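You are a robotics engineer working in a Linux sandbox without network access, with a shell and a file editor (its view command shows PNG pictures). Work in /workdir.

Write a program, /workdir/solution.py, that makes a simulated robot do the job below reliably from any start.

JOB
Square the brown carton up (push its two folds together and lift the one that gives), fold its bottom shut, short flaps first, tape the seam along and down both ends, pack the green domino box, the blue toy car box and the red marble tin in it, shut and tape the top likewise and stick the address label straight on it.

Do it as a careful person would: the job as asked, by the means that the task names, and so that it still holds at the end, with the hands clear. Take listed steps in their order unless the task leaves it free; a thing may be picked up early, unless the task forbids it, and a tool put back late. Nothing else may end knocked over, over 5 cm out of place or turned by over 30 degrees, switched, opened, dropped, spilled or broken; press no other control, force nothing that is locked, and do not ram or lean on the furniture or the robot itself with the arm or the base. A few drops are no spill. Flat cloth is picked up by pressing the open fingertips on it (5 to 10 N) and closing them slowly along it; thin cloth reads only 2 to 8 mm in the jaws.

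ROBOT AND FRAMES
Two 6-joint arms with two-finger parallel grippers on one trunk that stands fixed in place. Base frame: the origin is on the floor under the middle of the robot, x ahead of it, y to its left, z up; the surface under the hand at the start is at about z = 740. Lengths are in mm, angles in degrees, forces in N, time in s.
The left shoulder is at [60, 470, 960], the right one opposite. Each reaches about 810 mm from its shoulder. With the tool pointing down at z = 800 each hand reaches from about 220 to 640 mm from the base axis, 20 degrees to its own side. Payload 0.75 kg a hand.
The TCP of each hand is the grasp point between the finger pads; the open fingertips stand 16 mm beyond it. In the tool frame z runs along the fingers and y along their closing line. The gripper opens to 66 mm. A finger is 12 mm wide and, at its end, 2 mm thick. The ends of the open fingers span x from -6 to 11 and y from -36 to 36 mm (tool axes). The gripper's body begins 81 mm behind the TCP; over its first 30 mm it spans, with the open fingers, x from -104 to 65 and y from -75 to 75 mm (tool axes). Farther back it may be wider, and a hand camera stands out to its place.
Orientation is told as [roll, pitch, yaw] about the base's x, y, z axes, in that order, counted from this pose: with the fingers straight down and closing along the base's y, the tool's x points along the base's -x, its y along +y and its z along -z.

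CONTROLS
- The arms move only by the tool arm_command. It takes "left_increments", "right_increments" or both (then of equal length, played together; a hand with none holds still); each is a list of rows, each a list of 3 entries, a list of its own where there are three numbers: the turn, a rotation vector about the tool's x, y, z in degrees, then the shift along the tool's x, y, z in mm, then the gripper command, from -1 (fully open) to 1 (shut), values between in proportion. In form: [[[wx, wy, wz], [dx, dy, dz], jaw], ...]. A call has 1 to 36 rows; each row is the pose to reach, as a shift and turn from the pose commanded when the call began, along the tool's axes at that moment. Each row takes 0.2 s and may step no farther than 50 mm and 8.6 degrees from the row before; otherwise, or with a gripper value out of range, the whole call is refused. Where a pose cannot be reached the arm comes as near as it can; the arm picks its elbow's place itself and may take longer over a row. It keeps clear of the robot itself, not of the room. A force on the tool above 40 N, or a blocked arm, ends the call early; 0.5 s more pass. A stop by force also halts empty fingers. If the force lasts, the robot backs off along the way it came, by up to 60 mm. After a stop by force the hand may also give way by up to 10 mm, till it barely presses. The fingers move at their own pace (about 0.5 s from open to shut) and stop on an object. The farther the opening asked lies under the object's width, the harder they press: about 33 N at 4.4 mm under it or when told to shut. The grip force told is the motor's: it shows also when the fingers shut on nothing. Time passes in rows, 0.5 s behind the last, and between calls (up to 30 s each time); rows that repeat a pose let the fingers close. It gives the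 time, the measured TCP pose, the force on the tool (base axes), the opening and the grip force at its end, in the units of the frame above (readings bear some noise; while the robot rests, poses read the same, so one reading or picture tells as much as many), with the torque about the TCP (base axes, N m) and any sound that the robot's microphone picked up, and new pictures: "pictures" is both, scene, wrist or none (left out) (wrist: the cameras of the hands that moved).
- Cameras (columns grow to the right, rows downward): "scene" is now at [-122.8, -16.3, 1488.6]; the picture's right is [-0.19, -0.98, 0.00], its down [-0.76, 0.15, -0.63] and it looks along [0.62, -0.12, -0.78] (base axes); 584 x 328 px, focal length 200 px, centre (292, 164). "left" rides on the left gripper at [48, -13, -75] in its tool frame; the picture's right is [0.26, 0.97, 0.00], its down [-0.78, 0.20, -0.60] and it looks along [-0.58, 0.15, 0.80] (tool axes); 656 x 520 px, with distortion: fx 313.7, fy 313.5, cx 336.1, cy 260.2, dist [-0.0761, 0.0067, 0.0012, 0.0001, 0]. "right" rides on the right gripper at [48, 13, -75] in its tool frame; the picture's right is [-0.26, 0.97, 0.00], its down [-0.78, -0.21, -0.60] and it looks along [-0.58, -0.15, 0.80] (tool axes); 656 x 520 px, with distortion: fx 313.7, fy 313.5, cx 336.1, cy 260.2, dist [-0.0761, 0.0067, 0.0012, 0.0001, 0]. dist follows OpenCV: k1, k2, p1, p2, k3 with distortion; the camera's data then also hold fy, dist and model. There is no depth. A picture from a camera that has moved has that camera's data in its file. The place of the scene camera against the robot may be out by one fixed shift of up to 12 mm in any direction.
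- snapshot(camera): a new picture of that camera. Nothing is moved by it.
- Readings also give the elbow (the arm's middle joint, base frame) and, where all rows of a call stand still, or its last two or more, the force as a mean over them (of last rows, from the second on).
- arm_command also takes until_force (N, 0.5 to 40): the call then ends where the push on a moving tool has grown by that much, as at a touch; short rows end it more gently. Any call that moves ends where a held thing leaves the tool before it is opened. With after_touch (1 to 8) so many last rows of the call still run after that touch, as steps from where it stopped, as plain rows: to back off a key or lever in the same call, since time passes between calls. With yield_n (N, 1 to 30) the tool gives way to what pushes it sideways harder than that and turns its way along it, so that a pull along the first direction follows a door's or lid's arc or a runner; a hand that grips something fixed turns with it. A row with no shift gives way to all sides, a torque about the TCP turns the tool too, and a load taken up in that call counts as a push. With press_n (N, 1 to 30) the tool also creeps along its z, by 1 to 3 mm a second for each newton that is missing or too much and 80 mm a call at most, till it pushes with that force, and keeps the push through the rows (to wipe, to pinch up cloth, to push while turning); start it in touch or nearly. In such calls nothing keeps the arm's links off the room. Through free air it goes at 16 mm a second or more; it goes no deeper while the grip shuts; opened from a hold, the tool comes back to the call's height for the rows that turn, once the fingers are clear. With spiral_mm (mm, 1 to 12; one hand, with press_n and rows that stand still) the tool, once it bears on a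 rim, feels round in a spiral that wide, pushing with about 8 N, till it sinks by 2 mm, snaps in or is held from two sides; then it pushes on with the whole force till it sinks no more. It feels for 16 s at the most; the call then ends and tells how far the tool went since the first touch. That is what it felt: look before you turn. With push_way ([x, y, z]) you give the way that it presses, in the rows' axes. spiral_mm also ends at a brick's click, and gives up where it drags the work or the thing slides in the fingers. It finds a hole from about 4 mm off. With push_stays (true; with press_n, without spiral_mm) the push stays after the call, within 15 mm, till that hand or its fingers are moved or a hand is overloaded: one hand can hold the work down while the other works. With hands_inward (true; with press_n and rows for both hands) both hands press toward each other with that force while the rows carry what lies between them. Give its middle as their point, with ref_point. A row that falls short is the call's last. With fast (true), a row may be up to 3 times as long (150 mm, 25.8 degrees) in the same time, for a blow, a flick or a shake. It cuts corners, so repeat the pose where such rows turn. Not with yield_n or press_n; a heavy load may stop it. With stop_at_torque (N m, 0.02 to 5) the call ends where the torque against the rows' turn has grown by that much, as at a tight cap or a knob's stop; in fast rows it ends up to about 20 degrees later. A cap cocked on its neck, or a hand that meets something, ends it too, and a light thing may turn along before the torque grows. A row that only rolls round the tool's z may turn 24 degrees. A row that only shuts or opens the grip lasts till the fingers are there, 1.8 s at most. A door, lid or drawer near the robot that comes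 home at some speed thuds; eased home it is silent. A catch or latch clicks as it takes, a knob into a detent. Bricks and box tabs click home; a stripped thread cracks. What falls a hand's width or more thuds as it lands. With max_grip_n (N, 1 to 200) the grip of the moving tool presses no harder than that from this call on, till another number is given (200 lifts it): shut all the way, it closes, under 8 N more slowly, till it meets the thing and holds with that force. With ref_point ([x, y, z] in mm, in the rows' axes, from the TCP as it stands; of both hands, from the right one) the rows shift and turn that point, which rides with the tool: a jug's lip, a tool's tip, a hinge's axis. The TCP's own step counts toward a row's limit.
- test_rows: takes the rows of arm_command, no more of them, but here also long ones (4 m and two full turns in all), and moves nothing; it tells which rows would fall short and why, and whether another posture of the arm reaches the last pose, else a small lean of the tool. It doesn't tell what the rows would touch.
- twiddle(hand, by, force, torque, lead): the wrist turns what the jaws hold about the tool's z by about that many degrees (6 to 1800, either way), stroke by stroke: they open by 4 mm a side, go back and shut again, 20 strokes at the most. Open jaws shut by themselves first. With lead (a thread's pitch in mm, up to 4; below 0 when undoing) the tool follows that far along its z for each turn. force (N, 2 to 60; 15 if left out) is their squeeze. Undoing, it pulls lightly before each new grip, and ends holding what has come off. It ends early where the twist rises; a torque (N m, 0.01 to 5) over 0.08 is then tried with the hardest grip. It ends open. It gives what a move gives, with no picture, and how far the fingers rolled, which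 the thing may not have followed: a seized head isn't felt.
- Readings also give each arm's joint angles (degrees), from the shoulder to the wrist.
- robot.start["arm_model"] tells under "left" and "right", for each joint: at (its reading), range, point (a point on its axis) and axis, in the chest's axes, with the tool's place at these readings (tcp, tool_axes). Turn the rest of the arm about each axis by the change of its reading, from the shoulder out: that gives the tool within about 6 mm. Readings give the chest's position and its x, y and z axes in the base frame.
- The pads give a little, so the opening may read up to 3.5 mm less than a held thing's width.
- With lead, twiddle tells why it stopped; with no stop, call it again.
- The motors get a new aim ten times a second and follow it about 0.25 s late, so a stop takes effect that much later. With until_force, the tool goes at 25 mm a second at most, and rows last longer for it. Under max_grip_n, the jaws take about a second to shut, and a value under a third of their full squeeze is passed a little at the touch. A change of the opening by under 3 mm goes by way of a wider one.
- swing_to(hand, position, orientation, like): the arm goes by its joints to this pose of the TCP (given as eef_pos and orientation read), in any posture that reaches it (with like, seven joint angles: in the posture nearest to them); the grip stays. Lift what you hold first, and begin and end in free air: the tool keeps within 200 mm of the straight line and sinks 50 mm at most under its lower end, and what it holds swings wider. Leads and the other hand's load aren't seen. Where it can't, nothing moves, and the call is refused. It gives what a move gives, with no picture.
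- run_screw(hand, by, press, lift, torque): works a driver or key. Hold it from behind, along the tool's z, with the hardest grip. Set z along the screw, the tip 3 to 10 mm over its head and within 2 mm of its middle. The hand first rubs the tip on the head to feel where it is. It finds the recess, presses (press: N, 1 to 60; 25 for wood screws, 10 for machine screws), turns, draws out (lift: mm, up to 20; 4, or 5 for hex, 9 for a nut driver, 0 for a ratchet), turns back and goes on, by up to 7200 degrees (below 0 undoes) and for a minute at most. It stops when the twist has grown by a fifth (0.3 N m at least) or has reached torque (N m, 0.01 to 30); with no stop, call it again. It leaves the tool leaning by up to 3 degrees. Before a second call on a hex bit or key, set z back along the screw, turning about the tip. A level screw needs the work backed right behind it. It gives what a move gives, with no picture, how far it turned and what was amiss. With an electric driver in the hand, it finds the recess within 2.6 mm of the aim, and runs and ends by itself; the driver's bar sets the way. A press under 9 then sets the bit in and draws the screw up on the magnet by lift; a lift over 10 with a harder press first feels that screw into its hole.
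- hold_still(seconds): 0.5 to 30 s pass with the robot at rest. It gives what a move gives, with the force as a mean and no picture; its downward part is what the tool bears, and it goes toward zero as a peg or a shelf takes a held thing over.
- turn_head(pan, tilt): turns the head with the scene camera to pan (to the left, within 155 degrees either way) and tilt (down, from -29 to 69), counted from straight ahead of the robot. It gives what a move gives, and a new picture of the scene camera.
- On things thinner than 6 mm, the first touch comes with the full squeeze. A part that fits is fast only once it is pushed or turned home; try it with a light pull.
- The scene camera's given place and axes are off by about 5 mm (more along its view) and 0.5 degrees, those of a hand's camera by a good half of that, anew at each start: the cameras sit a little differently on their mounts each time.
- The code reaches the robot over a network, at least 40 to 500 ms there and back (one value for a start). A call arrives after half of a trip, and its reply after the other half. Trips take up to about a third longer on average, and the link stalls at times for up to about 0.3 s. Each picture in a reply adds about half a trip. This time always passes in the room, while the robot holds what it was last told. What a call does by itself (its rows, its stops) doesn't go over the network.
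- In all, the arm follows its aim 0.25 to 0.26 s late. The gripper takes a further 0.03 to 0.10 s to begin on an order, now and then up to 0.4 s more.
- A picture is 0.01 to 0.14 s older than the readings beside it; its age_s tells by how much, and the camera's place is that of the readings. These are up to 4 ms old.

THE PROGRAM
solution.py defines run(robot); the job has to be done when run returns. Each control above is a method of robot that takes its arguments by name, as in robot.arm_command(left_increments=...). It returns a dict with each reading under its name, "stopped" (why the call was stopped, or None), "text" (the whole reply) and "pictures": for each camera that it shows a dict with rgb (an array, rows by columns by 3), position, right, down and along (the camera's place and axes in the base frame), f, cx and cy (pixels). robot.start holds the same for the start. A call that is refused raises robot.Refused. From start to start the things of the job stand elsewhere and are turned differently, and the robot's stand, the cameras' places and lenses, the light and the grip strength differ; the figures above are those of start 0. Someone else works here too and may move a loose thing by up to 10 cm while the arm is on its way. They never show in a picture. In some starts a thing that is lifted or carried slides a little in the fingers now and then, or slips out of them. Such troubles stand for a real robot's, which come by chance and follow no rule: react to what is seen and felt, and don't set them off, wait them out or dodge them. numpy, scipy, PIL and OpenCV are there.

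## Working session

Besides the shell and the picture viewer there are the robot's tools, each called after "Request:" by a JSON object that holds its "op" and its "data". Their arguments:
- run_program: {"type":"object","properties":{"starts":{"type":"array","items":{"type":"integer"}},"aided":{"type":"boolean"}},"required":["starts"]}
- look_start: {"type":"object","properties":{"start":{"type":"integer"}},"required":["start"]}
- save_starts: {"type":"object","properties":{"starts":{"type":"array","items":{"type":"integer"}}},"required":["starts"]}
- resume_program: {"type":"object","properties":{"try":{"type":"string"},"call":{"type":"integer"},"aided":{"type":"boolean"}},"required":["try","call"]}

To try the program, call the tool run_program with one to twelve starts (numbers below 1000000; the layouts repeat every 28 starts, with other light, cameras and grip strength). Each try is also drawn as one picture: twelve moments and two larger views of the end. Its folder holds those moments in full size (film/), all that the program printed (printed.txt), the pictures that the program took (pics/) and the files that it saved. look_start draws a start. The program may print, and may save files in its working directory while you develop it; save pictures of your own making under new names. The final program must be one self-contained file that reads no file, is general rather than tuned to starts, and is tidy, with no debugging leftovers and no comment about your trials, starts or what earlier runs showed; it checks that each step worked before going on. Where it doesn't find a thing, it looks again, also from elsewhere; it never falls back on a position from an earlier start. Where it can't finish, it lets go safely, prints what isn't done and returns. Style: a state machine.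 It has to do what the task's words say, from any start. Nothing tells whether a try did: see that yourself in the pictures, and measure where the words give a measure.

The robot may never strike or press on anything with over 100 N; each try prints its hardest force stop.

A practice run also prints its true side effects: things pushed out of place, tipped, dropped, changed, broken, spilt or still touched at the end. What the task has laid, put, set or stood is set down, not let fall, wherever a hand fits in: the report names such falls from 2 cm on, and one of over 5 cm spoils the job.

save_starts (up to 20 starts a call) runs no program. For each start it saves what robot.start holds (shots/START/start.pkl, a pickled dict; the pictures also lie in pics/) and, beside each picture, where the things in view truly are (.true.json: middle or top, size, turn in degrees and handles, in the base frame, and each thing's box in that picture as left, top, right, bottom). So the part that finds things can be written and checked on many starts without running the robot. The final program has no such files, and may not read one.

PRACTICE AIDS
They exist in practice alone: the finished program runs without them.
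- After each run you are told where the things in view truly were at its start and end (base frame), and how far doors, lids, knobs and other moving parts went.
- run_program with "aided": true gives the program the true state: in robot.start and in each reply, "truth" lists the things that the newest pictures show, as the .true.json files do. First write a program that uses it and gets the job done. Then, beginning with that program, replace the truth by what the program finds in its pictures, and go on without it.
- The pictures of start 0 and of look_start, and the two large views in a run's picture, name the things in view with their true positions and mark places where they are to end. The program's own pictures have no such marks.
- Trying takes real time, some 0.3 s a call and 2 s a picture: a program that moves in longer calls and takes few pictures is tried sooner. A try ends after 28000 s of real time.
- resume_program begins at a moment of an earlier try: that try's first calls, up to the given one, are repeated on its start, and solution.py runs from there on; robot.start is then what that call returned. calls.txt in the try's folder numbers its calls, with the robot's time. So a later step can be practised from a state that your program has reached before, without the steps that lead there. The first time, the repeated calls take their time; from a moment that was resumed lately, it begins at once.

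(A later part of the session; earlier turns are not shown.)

```bash
cd /workdir && cat src/d_cam.py src/e_calib.py src/f_things.py
```

```text
# ---------------------------------------------------------------- cameras and colours


NEAREST_EDGE = 225      # the robot's stand hides the table nearer than this


def mount_of(data):
    """The pose (x right, y down, z along) that the robot tells for a picture."""
    return Pose(data["position"], axes(data["along"], x=data["right"]))


def ramp(values, low, high):
    return np.clip((values - low) / (high - low), 0, 1)


class Camera:
    """A picture, freed of lens distortion, with the pose that it was taken from."""

    def __init__(self, data, pose, hands=(), table_colour=None):
        rgb = np.asarray(data["rgb"], np.uint8)
        zoom = 2 if data["f"] < 250 else 1
        self.pose, self.hands, self.table_colour = pose, hands, table_colour
        self.size = (rgb.shape[1] * zoom, rgb.shape[0] * zoom)
        self.f, self.centre = data["f"] * zoom * 0.96, V(data["cx"], data["cy"]) * zoom
        lens = np.array([[data["f"], 0, data["cx"]], [0, data.get("fy", data["f"]), data["cy"]], [0, 0, 1]])
        ideal = np.array([[self.f, 0, self.centre[0]], [0, self.f, self.centre[1]], [0, 0, 1]])
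        maps = cv2.initUndistortRectifyMap(lens, V(*data.get("dist", np.zeros(5))), None, ideal, self.size, cv2.CV_32FC1)
        self.rgb = cv2.remap(rgb, *maps, cv2.INTER_CUBIC, borderMode=cv2.BORDER_REPLICATE)

    def project(self, points):
        local = self.pose.local(points)
        return self.centre + self.f * local[..., :2] / np.maximum(local[..., 2:], 1.0)

    def on_level(self, pixel, z):
        ray = self.pose.R @ np.append((pixel - self.centre) / self.f, 1)
        return self.pose.p + ray * (z - self.pose.p[2]) / min(ray[2], -1e-3)

    def silhouette(self, parts, near=12.0):
        """The mask that convex parts, each given by its corner points, cover in the picture."""
        mask = np.zeros(self.size[::-1], np.uint8)
        for points in parts:
            local = self.pose.local(points)
            ahead, behind = local[local[:, 2] >= near], local[local[:, 2] < near][:, None]
            cuts = ahead + (behind - ahead) * (ahead[:, 2:] - near) / (ahead[:, 2:] - behind[:, :, 2:])
            local = np.vstack([ahead, cuts.reshape(-1, 3)])
            if len(local):
                pixels = np.clip(self.centre + self.f * local[:, :2] / local[:, 2:], -2e4, 2e4)
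                cv2.fillConvexPoly(mask, cv2.convexHull(np.round(16 * pixels).astype(np.int32)), 1, cv2.LINE_8, 4)
        return mask

    @cached_property
    def clear(self):
        """Where the robot is not in the way."""
        return 1 - cv2.dilate(self.silhouette(self.hands), np.ones((7, 7), np.uint8))

    def pixels_at(self, points):
        """Rows and columns of those points that the picture shows."""
        pixels = np.round(self.project(points)).astype(int)
        columns, rows = pixels[((pixels >= 0) & (pixels < self.size)).all(1)].T
        return rows[self.clear[rows, columns] > 0], columns[self.clear[rows, columns] > 0]

    @cached_property
    def colours(self):
        """How surely each pixel has each of the job's colours, from 0 to 1, judged against the table's."""
        r, g, b = np.moveaxis(np.log(cv2.GaussianBlur(self.rgb.astype(np.float32), None, 0.8) + 3) - self.table_colour, 2, 0)
        warm, cool, light = r - g, b - g, np.maximum(np.maximum(r, g), b)
        lit = ramp(light, -1.35, -0.95)
        brownish = ramp(cool, -0.09, -0.19) * ramp(warm, -0.12, -0.02) * ramp(warm + 0.6 * cool, 0.09, 0.02) * lit
        return {"lit": lit, "brown": brownish, "table": ramp(np.hypot(warm, cool), 0.14, 0.1) * ramp(np.abs(g), 0.7, 0.5),
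                "orange": brownish * ramp(warm - cool, 0.5, 0.7) * ramp(warm, 0.12, 0.2),
                "red": ramp(warm + 0.4 * cool, 0.3, 0.55) * lit,
                "green": ramp(warm + cool, -0.2, -0.45) * ramp(cool, 0.15, 0.05) * ramp(warm, -0.15, -0.25) * lit,
                "blue": ramp(cool - warm, 0.45, 0.7) * ramp(cool, 0.15, 0.28) * lit,
                "yellow": ramp(cool, -0.3, -0.6) * ramp(warm + 0.15 * cool, 0.08, 0) * ramp(light, 0, 0.3),
                "white": ramp(light - 2.5 * np.maximum(warm, -0.14), 0.55, 0.85) * ramp(np.hypot(warm + 0.1, cool), 0.24, 0.17)}

    def share(self, colour, points):
        """How much of a colour the picture shows at these points, and how many of them it shows."""
        seen = self.pixels_at(points)
        return float(self.colours[colour][seen].sum() / max(len(seen[0]), 1)), len(seen[0]) / len(points)

    def warmth(self, points):
        """How much more red than blue the picture has at these points; not a number if it hardly shows them."""
        red, _, blue = self.rgb[self.pixels_at(points)].T + 3.0
        return np.median(np.log(red / blue)) if len(red) > len(points) / 3 else np.nan


def table_colour(cameras):
    """The colour that these pictures show the bare table in, as logarithms."""
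    points = lattice(np.linspace(300, 700, 40), np.linspace(-560, 420, 60), (TABLE,))
    logs = np.log(np.vstack([camera.rgb[camera.pixels_at(points)] for camera in cameras]) + 3.0)
    tints = logs[:, [0, 2]] - logs[:, 1:2]
    middle = V(0.15, -0.12)
    for radius in (0.15, 0.1, 0.07, 0.05, 0.05):
        near = np.linalg.norm(tints - middle, axis=1) < radius
        middle = np.median(tints[near], axis=0) if near.any() else middle
    return (np.median(logs[near if near.any() else ~near, 1]) + V(middle[0], 0, middle[1])).astype(np.float32)


def table_edge(camera):
    """How far ahead the table begins, or comes out from under the robot's stand."""
    rows = [lattice((x,), range(-500, 300, 5), (TABLE,)) for x in range(400, NEAREST_EDGE - 1, -5)]
    shares = V(*(camera.share("table", row)[0] + camera.share("brown", row)[0] for row in rows))
    return rows[np.cumsum(shares - 0.62).argmax()][0, 0]

# ---------------------------------------------------------------- calibrating arms and cameras

CALIBRATION_VIEWS = [V(-14, -15, 111, 65, 81, 25), V(10, 32, 102, 93, 75, -43), V(32, 37, 60, 44, 60, 85),
                     V(73, 46, 51, -33, 72, 42), V(60, 60, 39, -63, 100, -4), V(76, 57, 48, -85, 101, -94),
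                     V(68, 41, 61, -49, 42, -146), V(73, 0, 148, -111, 58, 36), V(30, -15, 125, -12, 23, -106)]
View = namedtuple("View", "camera arm q")


def nudged(pose, change):
    """A pose turned (degrees) about its origin and shifted, both along its parent's axes."""
    return Pose(pose.p + change[3:], turn(change[:3]) @ pose.R)


def features(camera):
    """Directions and descriptors of a picture's distinctive spots."""
    grey = cv2.cvtColor(camera.rgb, cv2.COLOR_RGB2GRAY)
    spots, looks = cv2.SIFT_create(contrastThreshold=0.012, enable_precise_upscale=True).detectAndCompute(grey, camera.clear)
    if len(spots) < 2:
        return np.zeros((2, 2)), np.zeros((2, 128), np.float32)
    places = (np.array([spot.pt for spot in spots]) - camera.centre) / camera.f
    return places, np.sqrt(looks / looks.sum(1, keepdims=True)).astype(np.float32)


def sightings(views):
    """Spots that several views share, as arrays of view number, spot number and lens-free place."""
    found = [features(v.camera) for v in views]
    first = np.cumsum([0] + [len(places) for places, _ in found])
    pairs = [np.zeros((2, 0), int)]
    for i, (places, looks) in enumerate(found):
        for j, (others, other_looks) in enumerate(found[:i]):
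            matches = cv2.BFMatcher().knnMatch(looks, other_looks, k=2)
            sure = np.array([(a.queryIdx, a.trainIdx) for a, b in matches if a.distance < 0.75 * b.distance])
            if len(sure) >= 12:
                E, fits = cv2.findEssentialMat(places[sure[:, 0]], others[sure[:, 1]], np.eye(3), cv2.USAC_MAGSAC, 0.999, 0.003)
                if E is not None and fits.sum() >= 10:
                    pairs.append((sure[fits[:, 0] > 0] + first[[i, j]]).T)
    pairs = np.hstack(pairs)
    spot = connected_components(coo_matrix((np.ones(pairs.shape[1]), pairs), (first[-1],) * 2), directed=False)[1]
    view = np.repeat(np.arange(len(views)), np.diff(first))
    seen = np.zeros((spot.max() + 1, len(views)), int)
    np.add.at(seen, (spot, view), 1)
    keep = (seen[spot, view] == 1) & ((seen == 1).sum(1) >= 3)[spot]
    return view[keep], np.unique(spot[keep], return_inverse=True)[1], np.vstack([places for places, _ in found])[keep]


def summed(index, values, count):
    total = np.zeros((count,) + values.shape[1:])
    np.add.at(total, index, values)
    return total


def adjust_bundle(rig, views):
    """Bundle adjustment: joint offsets, camera mounts and arm bases that make all the views agree.

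    The unknowns are eighteen for each arm, and six for each view that take up what else is amiss.
    Gives, for each view, the number of spots that fit.
    """
    view, spot, place = sightings(views)
    count, spots = len(views), spot.max() + 1
    spread = np.concatenate([V(1.5, 1, 1, 3, 3, 3, 0.3, 0.3, 0.3, 2.5, 2.5, 2.5, 0.4, 0.4, 0.01, 3, 3, 3)] * 2
                            + [np.repeat((0.05, 0.3) if v.arm else (0.6, 8.0), 3) for v in views])

    def poses(x):
        result = []
        for v, own in zip(views, x[36:].reshape(-1, 6)):
            pose = v.camera.pose
            if v.arm:
                joints, mount, base = x[:36].reshape(2, 3, 6)[rig.arms.index(v.arm)]
                pose = forward(v.arm.side, v.q + joints, nudged(BASE[v.arm.side], base)) @ nudged(v.arm.mount, mount)
            result.append(nudged(pose, own))
        return np.array([pose.R for pose in result]), np.array([pose.p for pose in result])

    x = np.zeros(len(spread))
    R, P = poses(x)
    effect = np.dstack([np.hstack([Rotation.from_matrix(R2 @ R.transpose(0, 2, 1)).as_rotvec(), P2 - P]) / 0.01
                        for R2, P2 in map(poses, 0.01 * np.eye(len(x)))]).reshape(6 * count, -1)
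    rays = np.einsum("nij,nj->ni", R[view], np.column_stack([place, np.ones(len(place))]))
    across = np.eye(3) - rays[:, :, None] * rays[:, None] / (rays**2).sum(1)[:, None, None]
    X = np.linalg.solve(summed(spot, across, spots) + 1e-3 * np.eye(3),
                        summed(spot, across @ P[view, :, None], spots) + 1e-3 * V(600, 0, TABLE)[:, None])[..., 0]
    focal = np.array([v.camera.f if v.arm else v.camera.f / 2 for v in views])[view]
    for scale in (40, 30, 20, 10, 6, 4, 3, 2, 1.5, 1, 1, 0.7, 0.7, 0.7, 0.7, 0.7):
        R, P = poses(x)
        offset = X[spot] - P[view]
        local = np.einsum("nji,nj->ni", R[view], offset)
        depth = np.maximum(local[:, 2:], 40)
        error = (local[:, :2] / depth - place) * focal[:, None]
        weight = (local[:, 2] > 40) * 4 / (1 + (error**2).sum(1) / scale**2) ** (1 if scale > 2 else 2)
        by_spot = (np.eye(2, 3) - (local[:, :2] / depth)[:, :, None] * UP) @ R[view].transpose(0, 2, 1) * (focal / depth[:, 0])[:, None, None]
        slope = np.dstack([np.cross(by_spot, offset[:, None]), -by_spot, by_spot, error])
        normal = weight[:, None, None] * slope.transpose(0, 2, 1) @ slope
        of_view, of_spot = summed(view, normal[:, :6], count), summed(spot, normal[:, 6:9], spots)
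        inverse = np.linalg.inv(of_spot[:, :, 6:9] + 1e-4 * np.eye(3))
        link = np.zeros((spots, count, 6, 3))
        link[spot, view] = normal[:, :6, 6:9]
        link = link.reshape(spots, 6 * count, 3)
        carried = np.hstack(link @ inverse)
        matrix = block_diag(*of_view[:, :, :6]) - carried @ np.hstack(link).T
        pull = of_view[:, :, 9].ravel() - carried @ of_spot[:, :, 9].ravel()
        step = -np.linalg.solve(effect.T @ matrix @ effect + np.diag(spread**-2), effect.T @ pull + x / spread**2)
        X -= np.einsum("pab,pb->pa", inverse, of_spot[:, :, 9] + (effect @ step) @ link)
        x += step
    for v, rotation, position in zip(views, *poses(x)):
        if v.arm is None:
            rig.head = Pose(position, rotation) @ v.camera.pose.inv() @ rig.head
        v.camera.pose = Pose(position, rotation)
    for arm, (joints, mount, base) in zip(rig.arms, x[:36].reshape(2, 3, 6)):
        arm.offsets, arm.q_goal, arm.mount = arm.offsets + joints, arm.q_goal + joints, nudged(arm.mount, mount)
        BASE[arm.side] = nudged(BASE[arm.side], base)
    return np.bincount(view, np.linalg.norm(error, axis=1) < 1, count)


def table_heights(cameras):
    """Points of the bare table, each found as the height at which the pictures agree about its grain."""
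    greys = [np.log(cv2.cvtColor(camera.rgb, cv2.COLOR_RGB2GRAY) + np.float32(8)) for camera in cameras]
    grains = [np.clip(cv2.GaussianBlur(grey, None, 1) - cv2.GaussianBlur(grey, None, 4), -0.04, 0.04) for grey in greys]
    rises = np.arange(-12.0, 12.1)
    stack = lattice(np.linspace(-30, 30, 31), np.linspace(-30, 30, 31), rises).reshape(-1, len(rises), 3).transpose(1, 0, 2)
    points = []
    for middle in lattice(range(280, 720, 60), range(-580, 440, 60), (TABLE,)):
        patches = []
        for camera, grain in zip(cameras, grains):
            seen = camera.pixels_at(middle + stack[len(rises) // 2])
            if len(seen[0]) == stack.shape[1] and norm(camera.pose.p - middle) < 650:
                tints = np.log(camera.rgb[seen] + 3.0) - camera.table_colour
                if np.mean((np.ptp(tints, axis=1) < 0.15) & (np.abs(tints[:, 1]) < 0.5)) > 0.95:
                    patch = cv2.remap(grain, camera.project(middle + stack).astype(np.float32), None, cv2.INTER_LINEAR)
                    patches.append(patch / (np.linalg.norm(patch, axis=1, keepdims=True) + 1e-6))
        if len(patches) >= 2:
            likeness = ((np.sum(patches, axis=0) ** 2).sum(1) / len(patches) - 1) / (len(patches) - 1)
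            best = likeness.argmax()
            if 3 < best < len(rises) - 4 and likeness[best] > max(0.3, 0.06 + max(likeness[best - 4], likeness[best + 4])):
                points.append(middle + UP * rises[best])
    return np.array(points).reshape(-1, 3)


def level(rig, cameras):
    """Tilt and raise all that is calibrated, so that the table comes out level and at its known height."""
    middle, points = V(450, -80, TABLE), table_heights(cameras)
    terms, heights = np.column_stack([points[:, :2] - middle[:2], np.ones(len(points))]), points[:, 2] - TABLE
    plane = np.zeros(3)
    for scale in (8, 4, 2, 1.5, 1.5):
        weighted = terms.T / (1 + ((heights - terms @ plane) / scale) ** 2)
        plane = np.linalg.solve(weighted @ terms + np.diag(V(0.003, 0.003, 2) ** -2), weighted @ heights)
    correction = ORIGIN.turned(np.degrees(V(-plane[1], plane[0], 0)), middle) - UP * plane[2]
    rig.head = correction @ rig.head
    for side in BASE:
        BASE[side] = correction @ BASE[side]
    for camera in cameras:
        camera.pose = correction @ camera.pose

# ---------------------------------------------------------------- the things, and finding them in pictures

CARD, LENGTH, WIDTH, FLAP = 3.5, 240.0, 170.0, 86.0     # the carton's card, inner length and width, and flaps
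END, FLANK = LENGTH / 2 + CARD, WIDTH / 2 + CARD        # from its middle to the outside of its walls
FLAT = 2.0                                              # the angle between its walls as it comes
BOTTOM_UP, UPRIGHT = 187.0, 103.0                       # height of the long flaps' creases, in the two ways it stands
ROLLER, ROLLER_RADIUS = V(143, -49, 29), 11.5           # in the tape gun's frame
GUN_WEIGHT = 3.5
LABEL, LABEL_ASIDE = (92.0, 100.0), 33.0                # it goes beside the seam, as the instruction card shows
TAPE_TAIL = 45.0                                        # how far the roller goes down a wall


def box(length, width, low, high):
    return lattice((-length / 2, length / 2), (-width / 2, width / 2), (low, high))


def drum(x, y, radius, low, high):
    return np.array([(x + radius * cosd(a), y + radius * sind(a), z) for a in range(0, 360, 15) for z in (low, high)])


def cuboid(length, width, height):
    return [box(length, width, 0, height)]


def tin():
    return [drum(0, 0, 27.5, 0, 52)]


def label():
    """The label as it sticks out of its feeder."""
    return [box(*LABEL, 75, 75.2)]


def lying_carton(angle):
    """The open tube on its long wall, from flat (0) to square (90). The frame is under that wall's middle."""
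    rise = V(WIDTH * cosd(angle), 0, WIDTH * sind(angle) - 2.5 * cosd(angle))
    folds = [V(-LENGTH / 2, 0, CARD), V(LENGTH / 2, 0, CARD), V(LENGTH / 2, 0, CARD) + rise, V(-LENGTH / 2, 0, CARD) + rise]
    parts = []
    for a, b, inset in zip(folds, folds[1:] + folds[:1], (3, 5, 3, 5)):
        wall = Pose((a + b) / 2, axes(np.cross(b - a, (0, -1, 0)), x=b - a))
        parts += [wall.at(box(norm(b - a), 101, 0, CARD)), wall.at(box(norm(b - a) - 2 * inset, 101 + 2 * FLAP, 0, CARD))]
    return parts


def standing_carton(crease, skew, near, far, right, left):
    """The carton on end, with the angles of its upper flaps. The frame is under its middle, x from near to far."""
    shear = np.array([[1, sind(skew), 0], [0, cosd(skew), 0], [0, 0, 1]])
    parts = [box(2 * END, 2 * FLANK, 0, crease - 3)]
    for yaw, out, span, height, angle in ((180, END, WIDTH, crease - 4, near), (0, END, WIDTH, crease - 4, far),
                                          (-90, FLANK, LENGTH, crease, right), (90, FLANK, LENGTH, crease, left)):
        hinge = Pose((0, 0, 0), Rz(yaw)) @ Pose((out - CARD / 2, 0, height), Ry(-angle))
        parts.append(hinge.at(box(CARD, span - 2, -2, FLAP)))
    return [part @ shear.T for part in parts]


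def tape_gun():
    """Handle, roll, the tape on its way to the roller, and the roller, with the gun lying on its side."""
    return [lattice((-152, -25), (-27, -7), (14, 44)), drum(38.5, 9.5, 53, 4, 56),
            np.vstack([lattice((80,), (40, 42), (5, 53)), lattice((130, 132), (-53,), (5, 53))]), drum(*ROLLER[:2], ROLLER_RADIUS, 5, 53)]


class Thing:
    """Something with a pose and perhaps angles. Its shape is a list of convex parts in its own frame.

    width is what it reads in the fingers, unseen are points of it that do not show in its colours,
    and yaws are the ways it may be turned.
    """

    def __init__(self, name, shape, colours, print_colours=(), angles=(), width=0.0, unseen=(), yaws=range(0, 360, 15)):
        self.name, self.shape, self.colours, self.print_colours = name, shape, colours, print_colours
        self.width, self.unseen, self.yaws = width, np.reshape(unseen, (-1, 3)), yaws
        self.pose, self.angles = None, V(*angles)

    @property
    def points(self):
        return np.vstack(self.shape(*self.angles))

    @property
    def bulk(self):
        return np.vstack([self.points, self.unseen])

    @property
    def middle(self):
        return self.pose.at((self.points.min(0) + self.points.max(0)) / 2)

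    def parts(self, change=None):
        pose, angles = (self.pose, self.angles) if change is None else self.changed(change)
        return [pose.at(part) for part in self.shape(*angles)]

    def changed(self, change):
        return self.pose @ Pose(change[3:6], turn(change[:3])), self.angles + change[6:]

    def room_taken(self):
        """Convex parts for the arms to avoid. A hollow thing counts as filled."""
        parts = self.shape(*self.angles)
        parts = [self.points] if len(self.angles) else parts + [self.unseen] * (len(self.unseen) > 0)
        return [self.pose.at(part) for part in parts]

    def evidence(self, camera, others):
        """Where the picture has the thing's colours, and how much each pixel counts."""
        colours = camera.colours
        counts = camera.clear * colours["lit"] * (1 - cv2.dilate(camera.silhouette(others), np.ones((7, 7), np.uint8)))
        found = np.maximum.reduce([colours[name] for name in self.colours])
        found = cv2.morphologyEx(found, cv2.MORPH_CLOSE, np.ones((5, 5), np.uint8))
        for name in self.print_colours:
            counts = counts * (1 - cv2.dilate(colours[name], np.ones((3, 3), np.uint8)))
        if self.print_colours and not len(self.angles):
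            for outline in cv2.findContours((found * camera.clear > 0.7).astype(np.uint8), cv2.RETR_EXTERNAL, cv2.CHAIN_APPROX_SIMPLE)[0]:
                cv2.fillConvexPoly(found, cv2.convexHull(outline), 1)
        return found, counts


Match = namedtuple("Match", "quality seen")


def on_table(shift, spin, *angles):
    """How far each unknown of a fit may be from its guess, for a thing that stands on a level."""
    return V(0, 0, spin, shift, shift, 0, *angles)


def fit(thing, cameras, spread, others=(), coarsest=16):
    """Move the thing till its outline matches the pictures; others are parts to blank out.

    Gives how well the outline matches (1 is perfect), and how much of it shows.
    """
    points = thing.pose.at(thing.points)
    radius = np.linalg.norm(points - points.mean(0), axis=1).max()
    lever = np.concatenate([np.full(3, 57.3 / radius), np.ones(3), np.full(len(thing.angles), 0.6)])
    windows = []
    for camera in cameras:
        scale = camera.f / norm(points.mean(0) - camera.pose.p)
        left, top, wide, high = cv2.boundingRect(camera.silhouette(thing.parts()))
        pad = int(scale * (20 + 4 * coarsest))
        crop = np.s_[max(top - pad, 0):top + high + pad, max(left - pad, 0):left + wide + pad]
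        if min(wide, high) > 2:
            windows.append((camera, crop, scale, *(layer[crop] for layer in thing.evidence(camera, others))))
    if not windows:
        return Match(0.0, 0.0)

    def misfit(change, cell):
        parts, result = thing.parts(change), []
        for camera, crop, scale, found, counts in windows:
            residual = (camera.silhouette(parts)[crop] - found) * counts
            size = np.maximum(np.round(V(*found.shape[::-1]) / (cell * scale)), 2).astype(int)
            coarse = cv2.GaussianBlur(cv2.resize(residual, tuple(size), interpolation=cv2.INTER_AREA), None, 0.8)
            result.append(coarse.ravel() * np.sqrt(0.15 * cell**3 * min(scale, 1) ** 2))
        return np.concatenate(result)

    change = np.zeros(len(spread))
    for cell in [c for c in (32, 16, 8, 4, 2) if c <= coarsest]:
        free = np.flatnonzero(spread > (np.arange(len(spread)) >= 6) * (cell > 4) * cell * 0.45)
        prior = np.diag(spread[free] ** -2.0)
        for _ in range(6):
            probes = np.diag(lever * max(cell / 2, 1.5))[free]
            slope = np.array([(misfit(change + p, cell) - misfit(change - p, cell)) / (2 * p.sum()) for p in probes])
            normal = slope @ slope.T + prior
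            step = -np.linalg.solve(normal, slope @ misfit(change, cell) + prior @ change[free])
            size = np.abs(step / lever[free]).max() / cell
            change[free] += step / max(size / 1.5, 1)
            if size < 0.15:
                break
    thing.pose, thing.angles = thing.changed(change)
    tally = np.zeros((2, 3))
    for camera, crop, scale, found, counts in windows:
        mask = camera.silhouette(thing.parts())[crop]
        for row, region in zip(tally, (mask, 1 - mask)):
            depth = cv2.distanceTransform(region, cv2.DIST_L2, 3)
            band = (depth > 1 + scale) & (depth < 3 + 6 * scale)
            row += (found * counts)[band].sum(), counts[band].sum(), band.sum()
    inside, outside = tally[:, 0] / np.maximum(tally[:, 1], 30)
    return Match(inside - outside, tally[0, 1] / max(tally[0, 2], 1))


def search(thing, camera, others=(), level=TABLE):
    """Look for the thing anywhere on the table in one picture, and leave it at the best place."""
    found, counts = thing.evidence(camera, others)
    top = level + thing.points[:, 2].max()
    table = camera.silhouette([lattice((215, 740), (-640, 500), (TABLE, top))])
    gain = ((2 * found - 1) * counts).astype(np.float32)
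    blobs = cv2.morphologyEx(((found * counts > 0.4) * table).astype(np.uint8), cv2.MORPH_CLOSE, np.ones((5, 5), np.uint8))
    _, _, stats, centres = cv2.connectedComponentsWithStats(blobs)
    middle = thing.points.mean(0)

    def placed(pixel, yaw):
        return Pose(camera.on_level(pixel, level + middle[2]) - Rz(yaw) @ middle, Rz(yaw))

    def best_near(pixel, yaw):
        """Slide the outline over the picture, to where it covers the most."""
        thing.pose = placed(pixel, yaw)
        mask = camera.silhouette(thing.parts()).astype(np.float32)
        left, upper, wide, high = cv2.boundingRect(mask.astype(np.uint8))
        if min(wide, high) < 2:
            return 0.0, thing.pose
        reach = max(wide, high) // 3
        around = np.pad(gain, reach)[upper:upper + high + 2 * reach, left:left + wide + 2 * reach]
        _, worth, _, best = cv2.minMaxLoc(cv2.matchTemplate(around, mask[upper:upper + high, left:left + wide], cv2.TM_CCORR))
        return worth, placed(pixel + best - reach, yaw)

    results = [(0.0, Match(0.0, 0.0), thing.pose)]
    for blob in np.argsort(-stats[1:, cv2.CC_STAT_AREA])[:6] + 1:
        guesses = [best_near(centres[blob], yaw) for yaw in thing.yaws]
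        worth, thing.pose = max(guesses, key=lambda guess: guess[0])
        if worth > 0.2 * camera.silhouette(thing.parts()).sum():
            match = fit(thing, [camera], on_table(40, 30, *0 * thing.angles), others)
            results.append((match.quality * np.sqrt(match.seen), match, thing.pose))
    _, match, thing.pose = max(results, key=lambda result: result[0])
    return match
```

```bash
cd /workdir && tools/mk
```

```text
built 06:19:10
```

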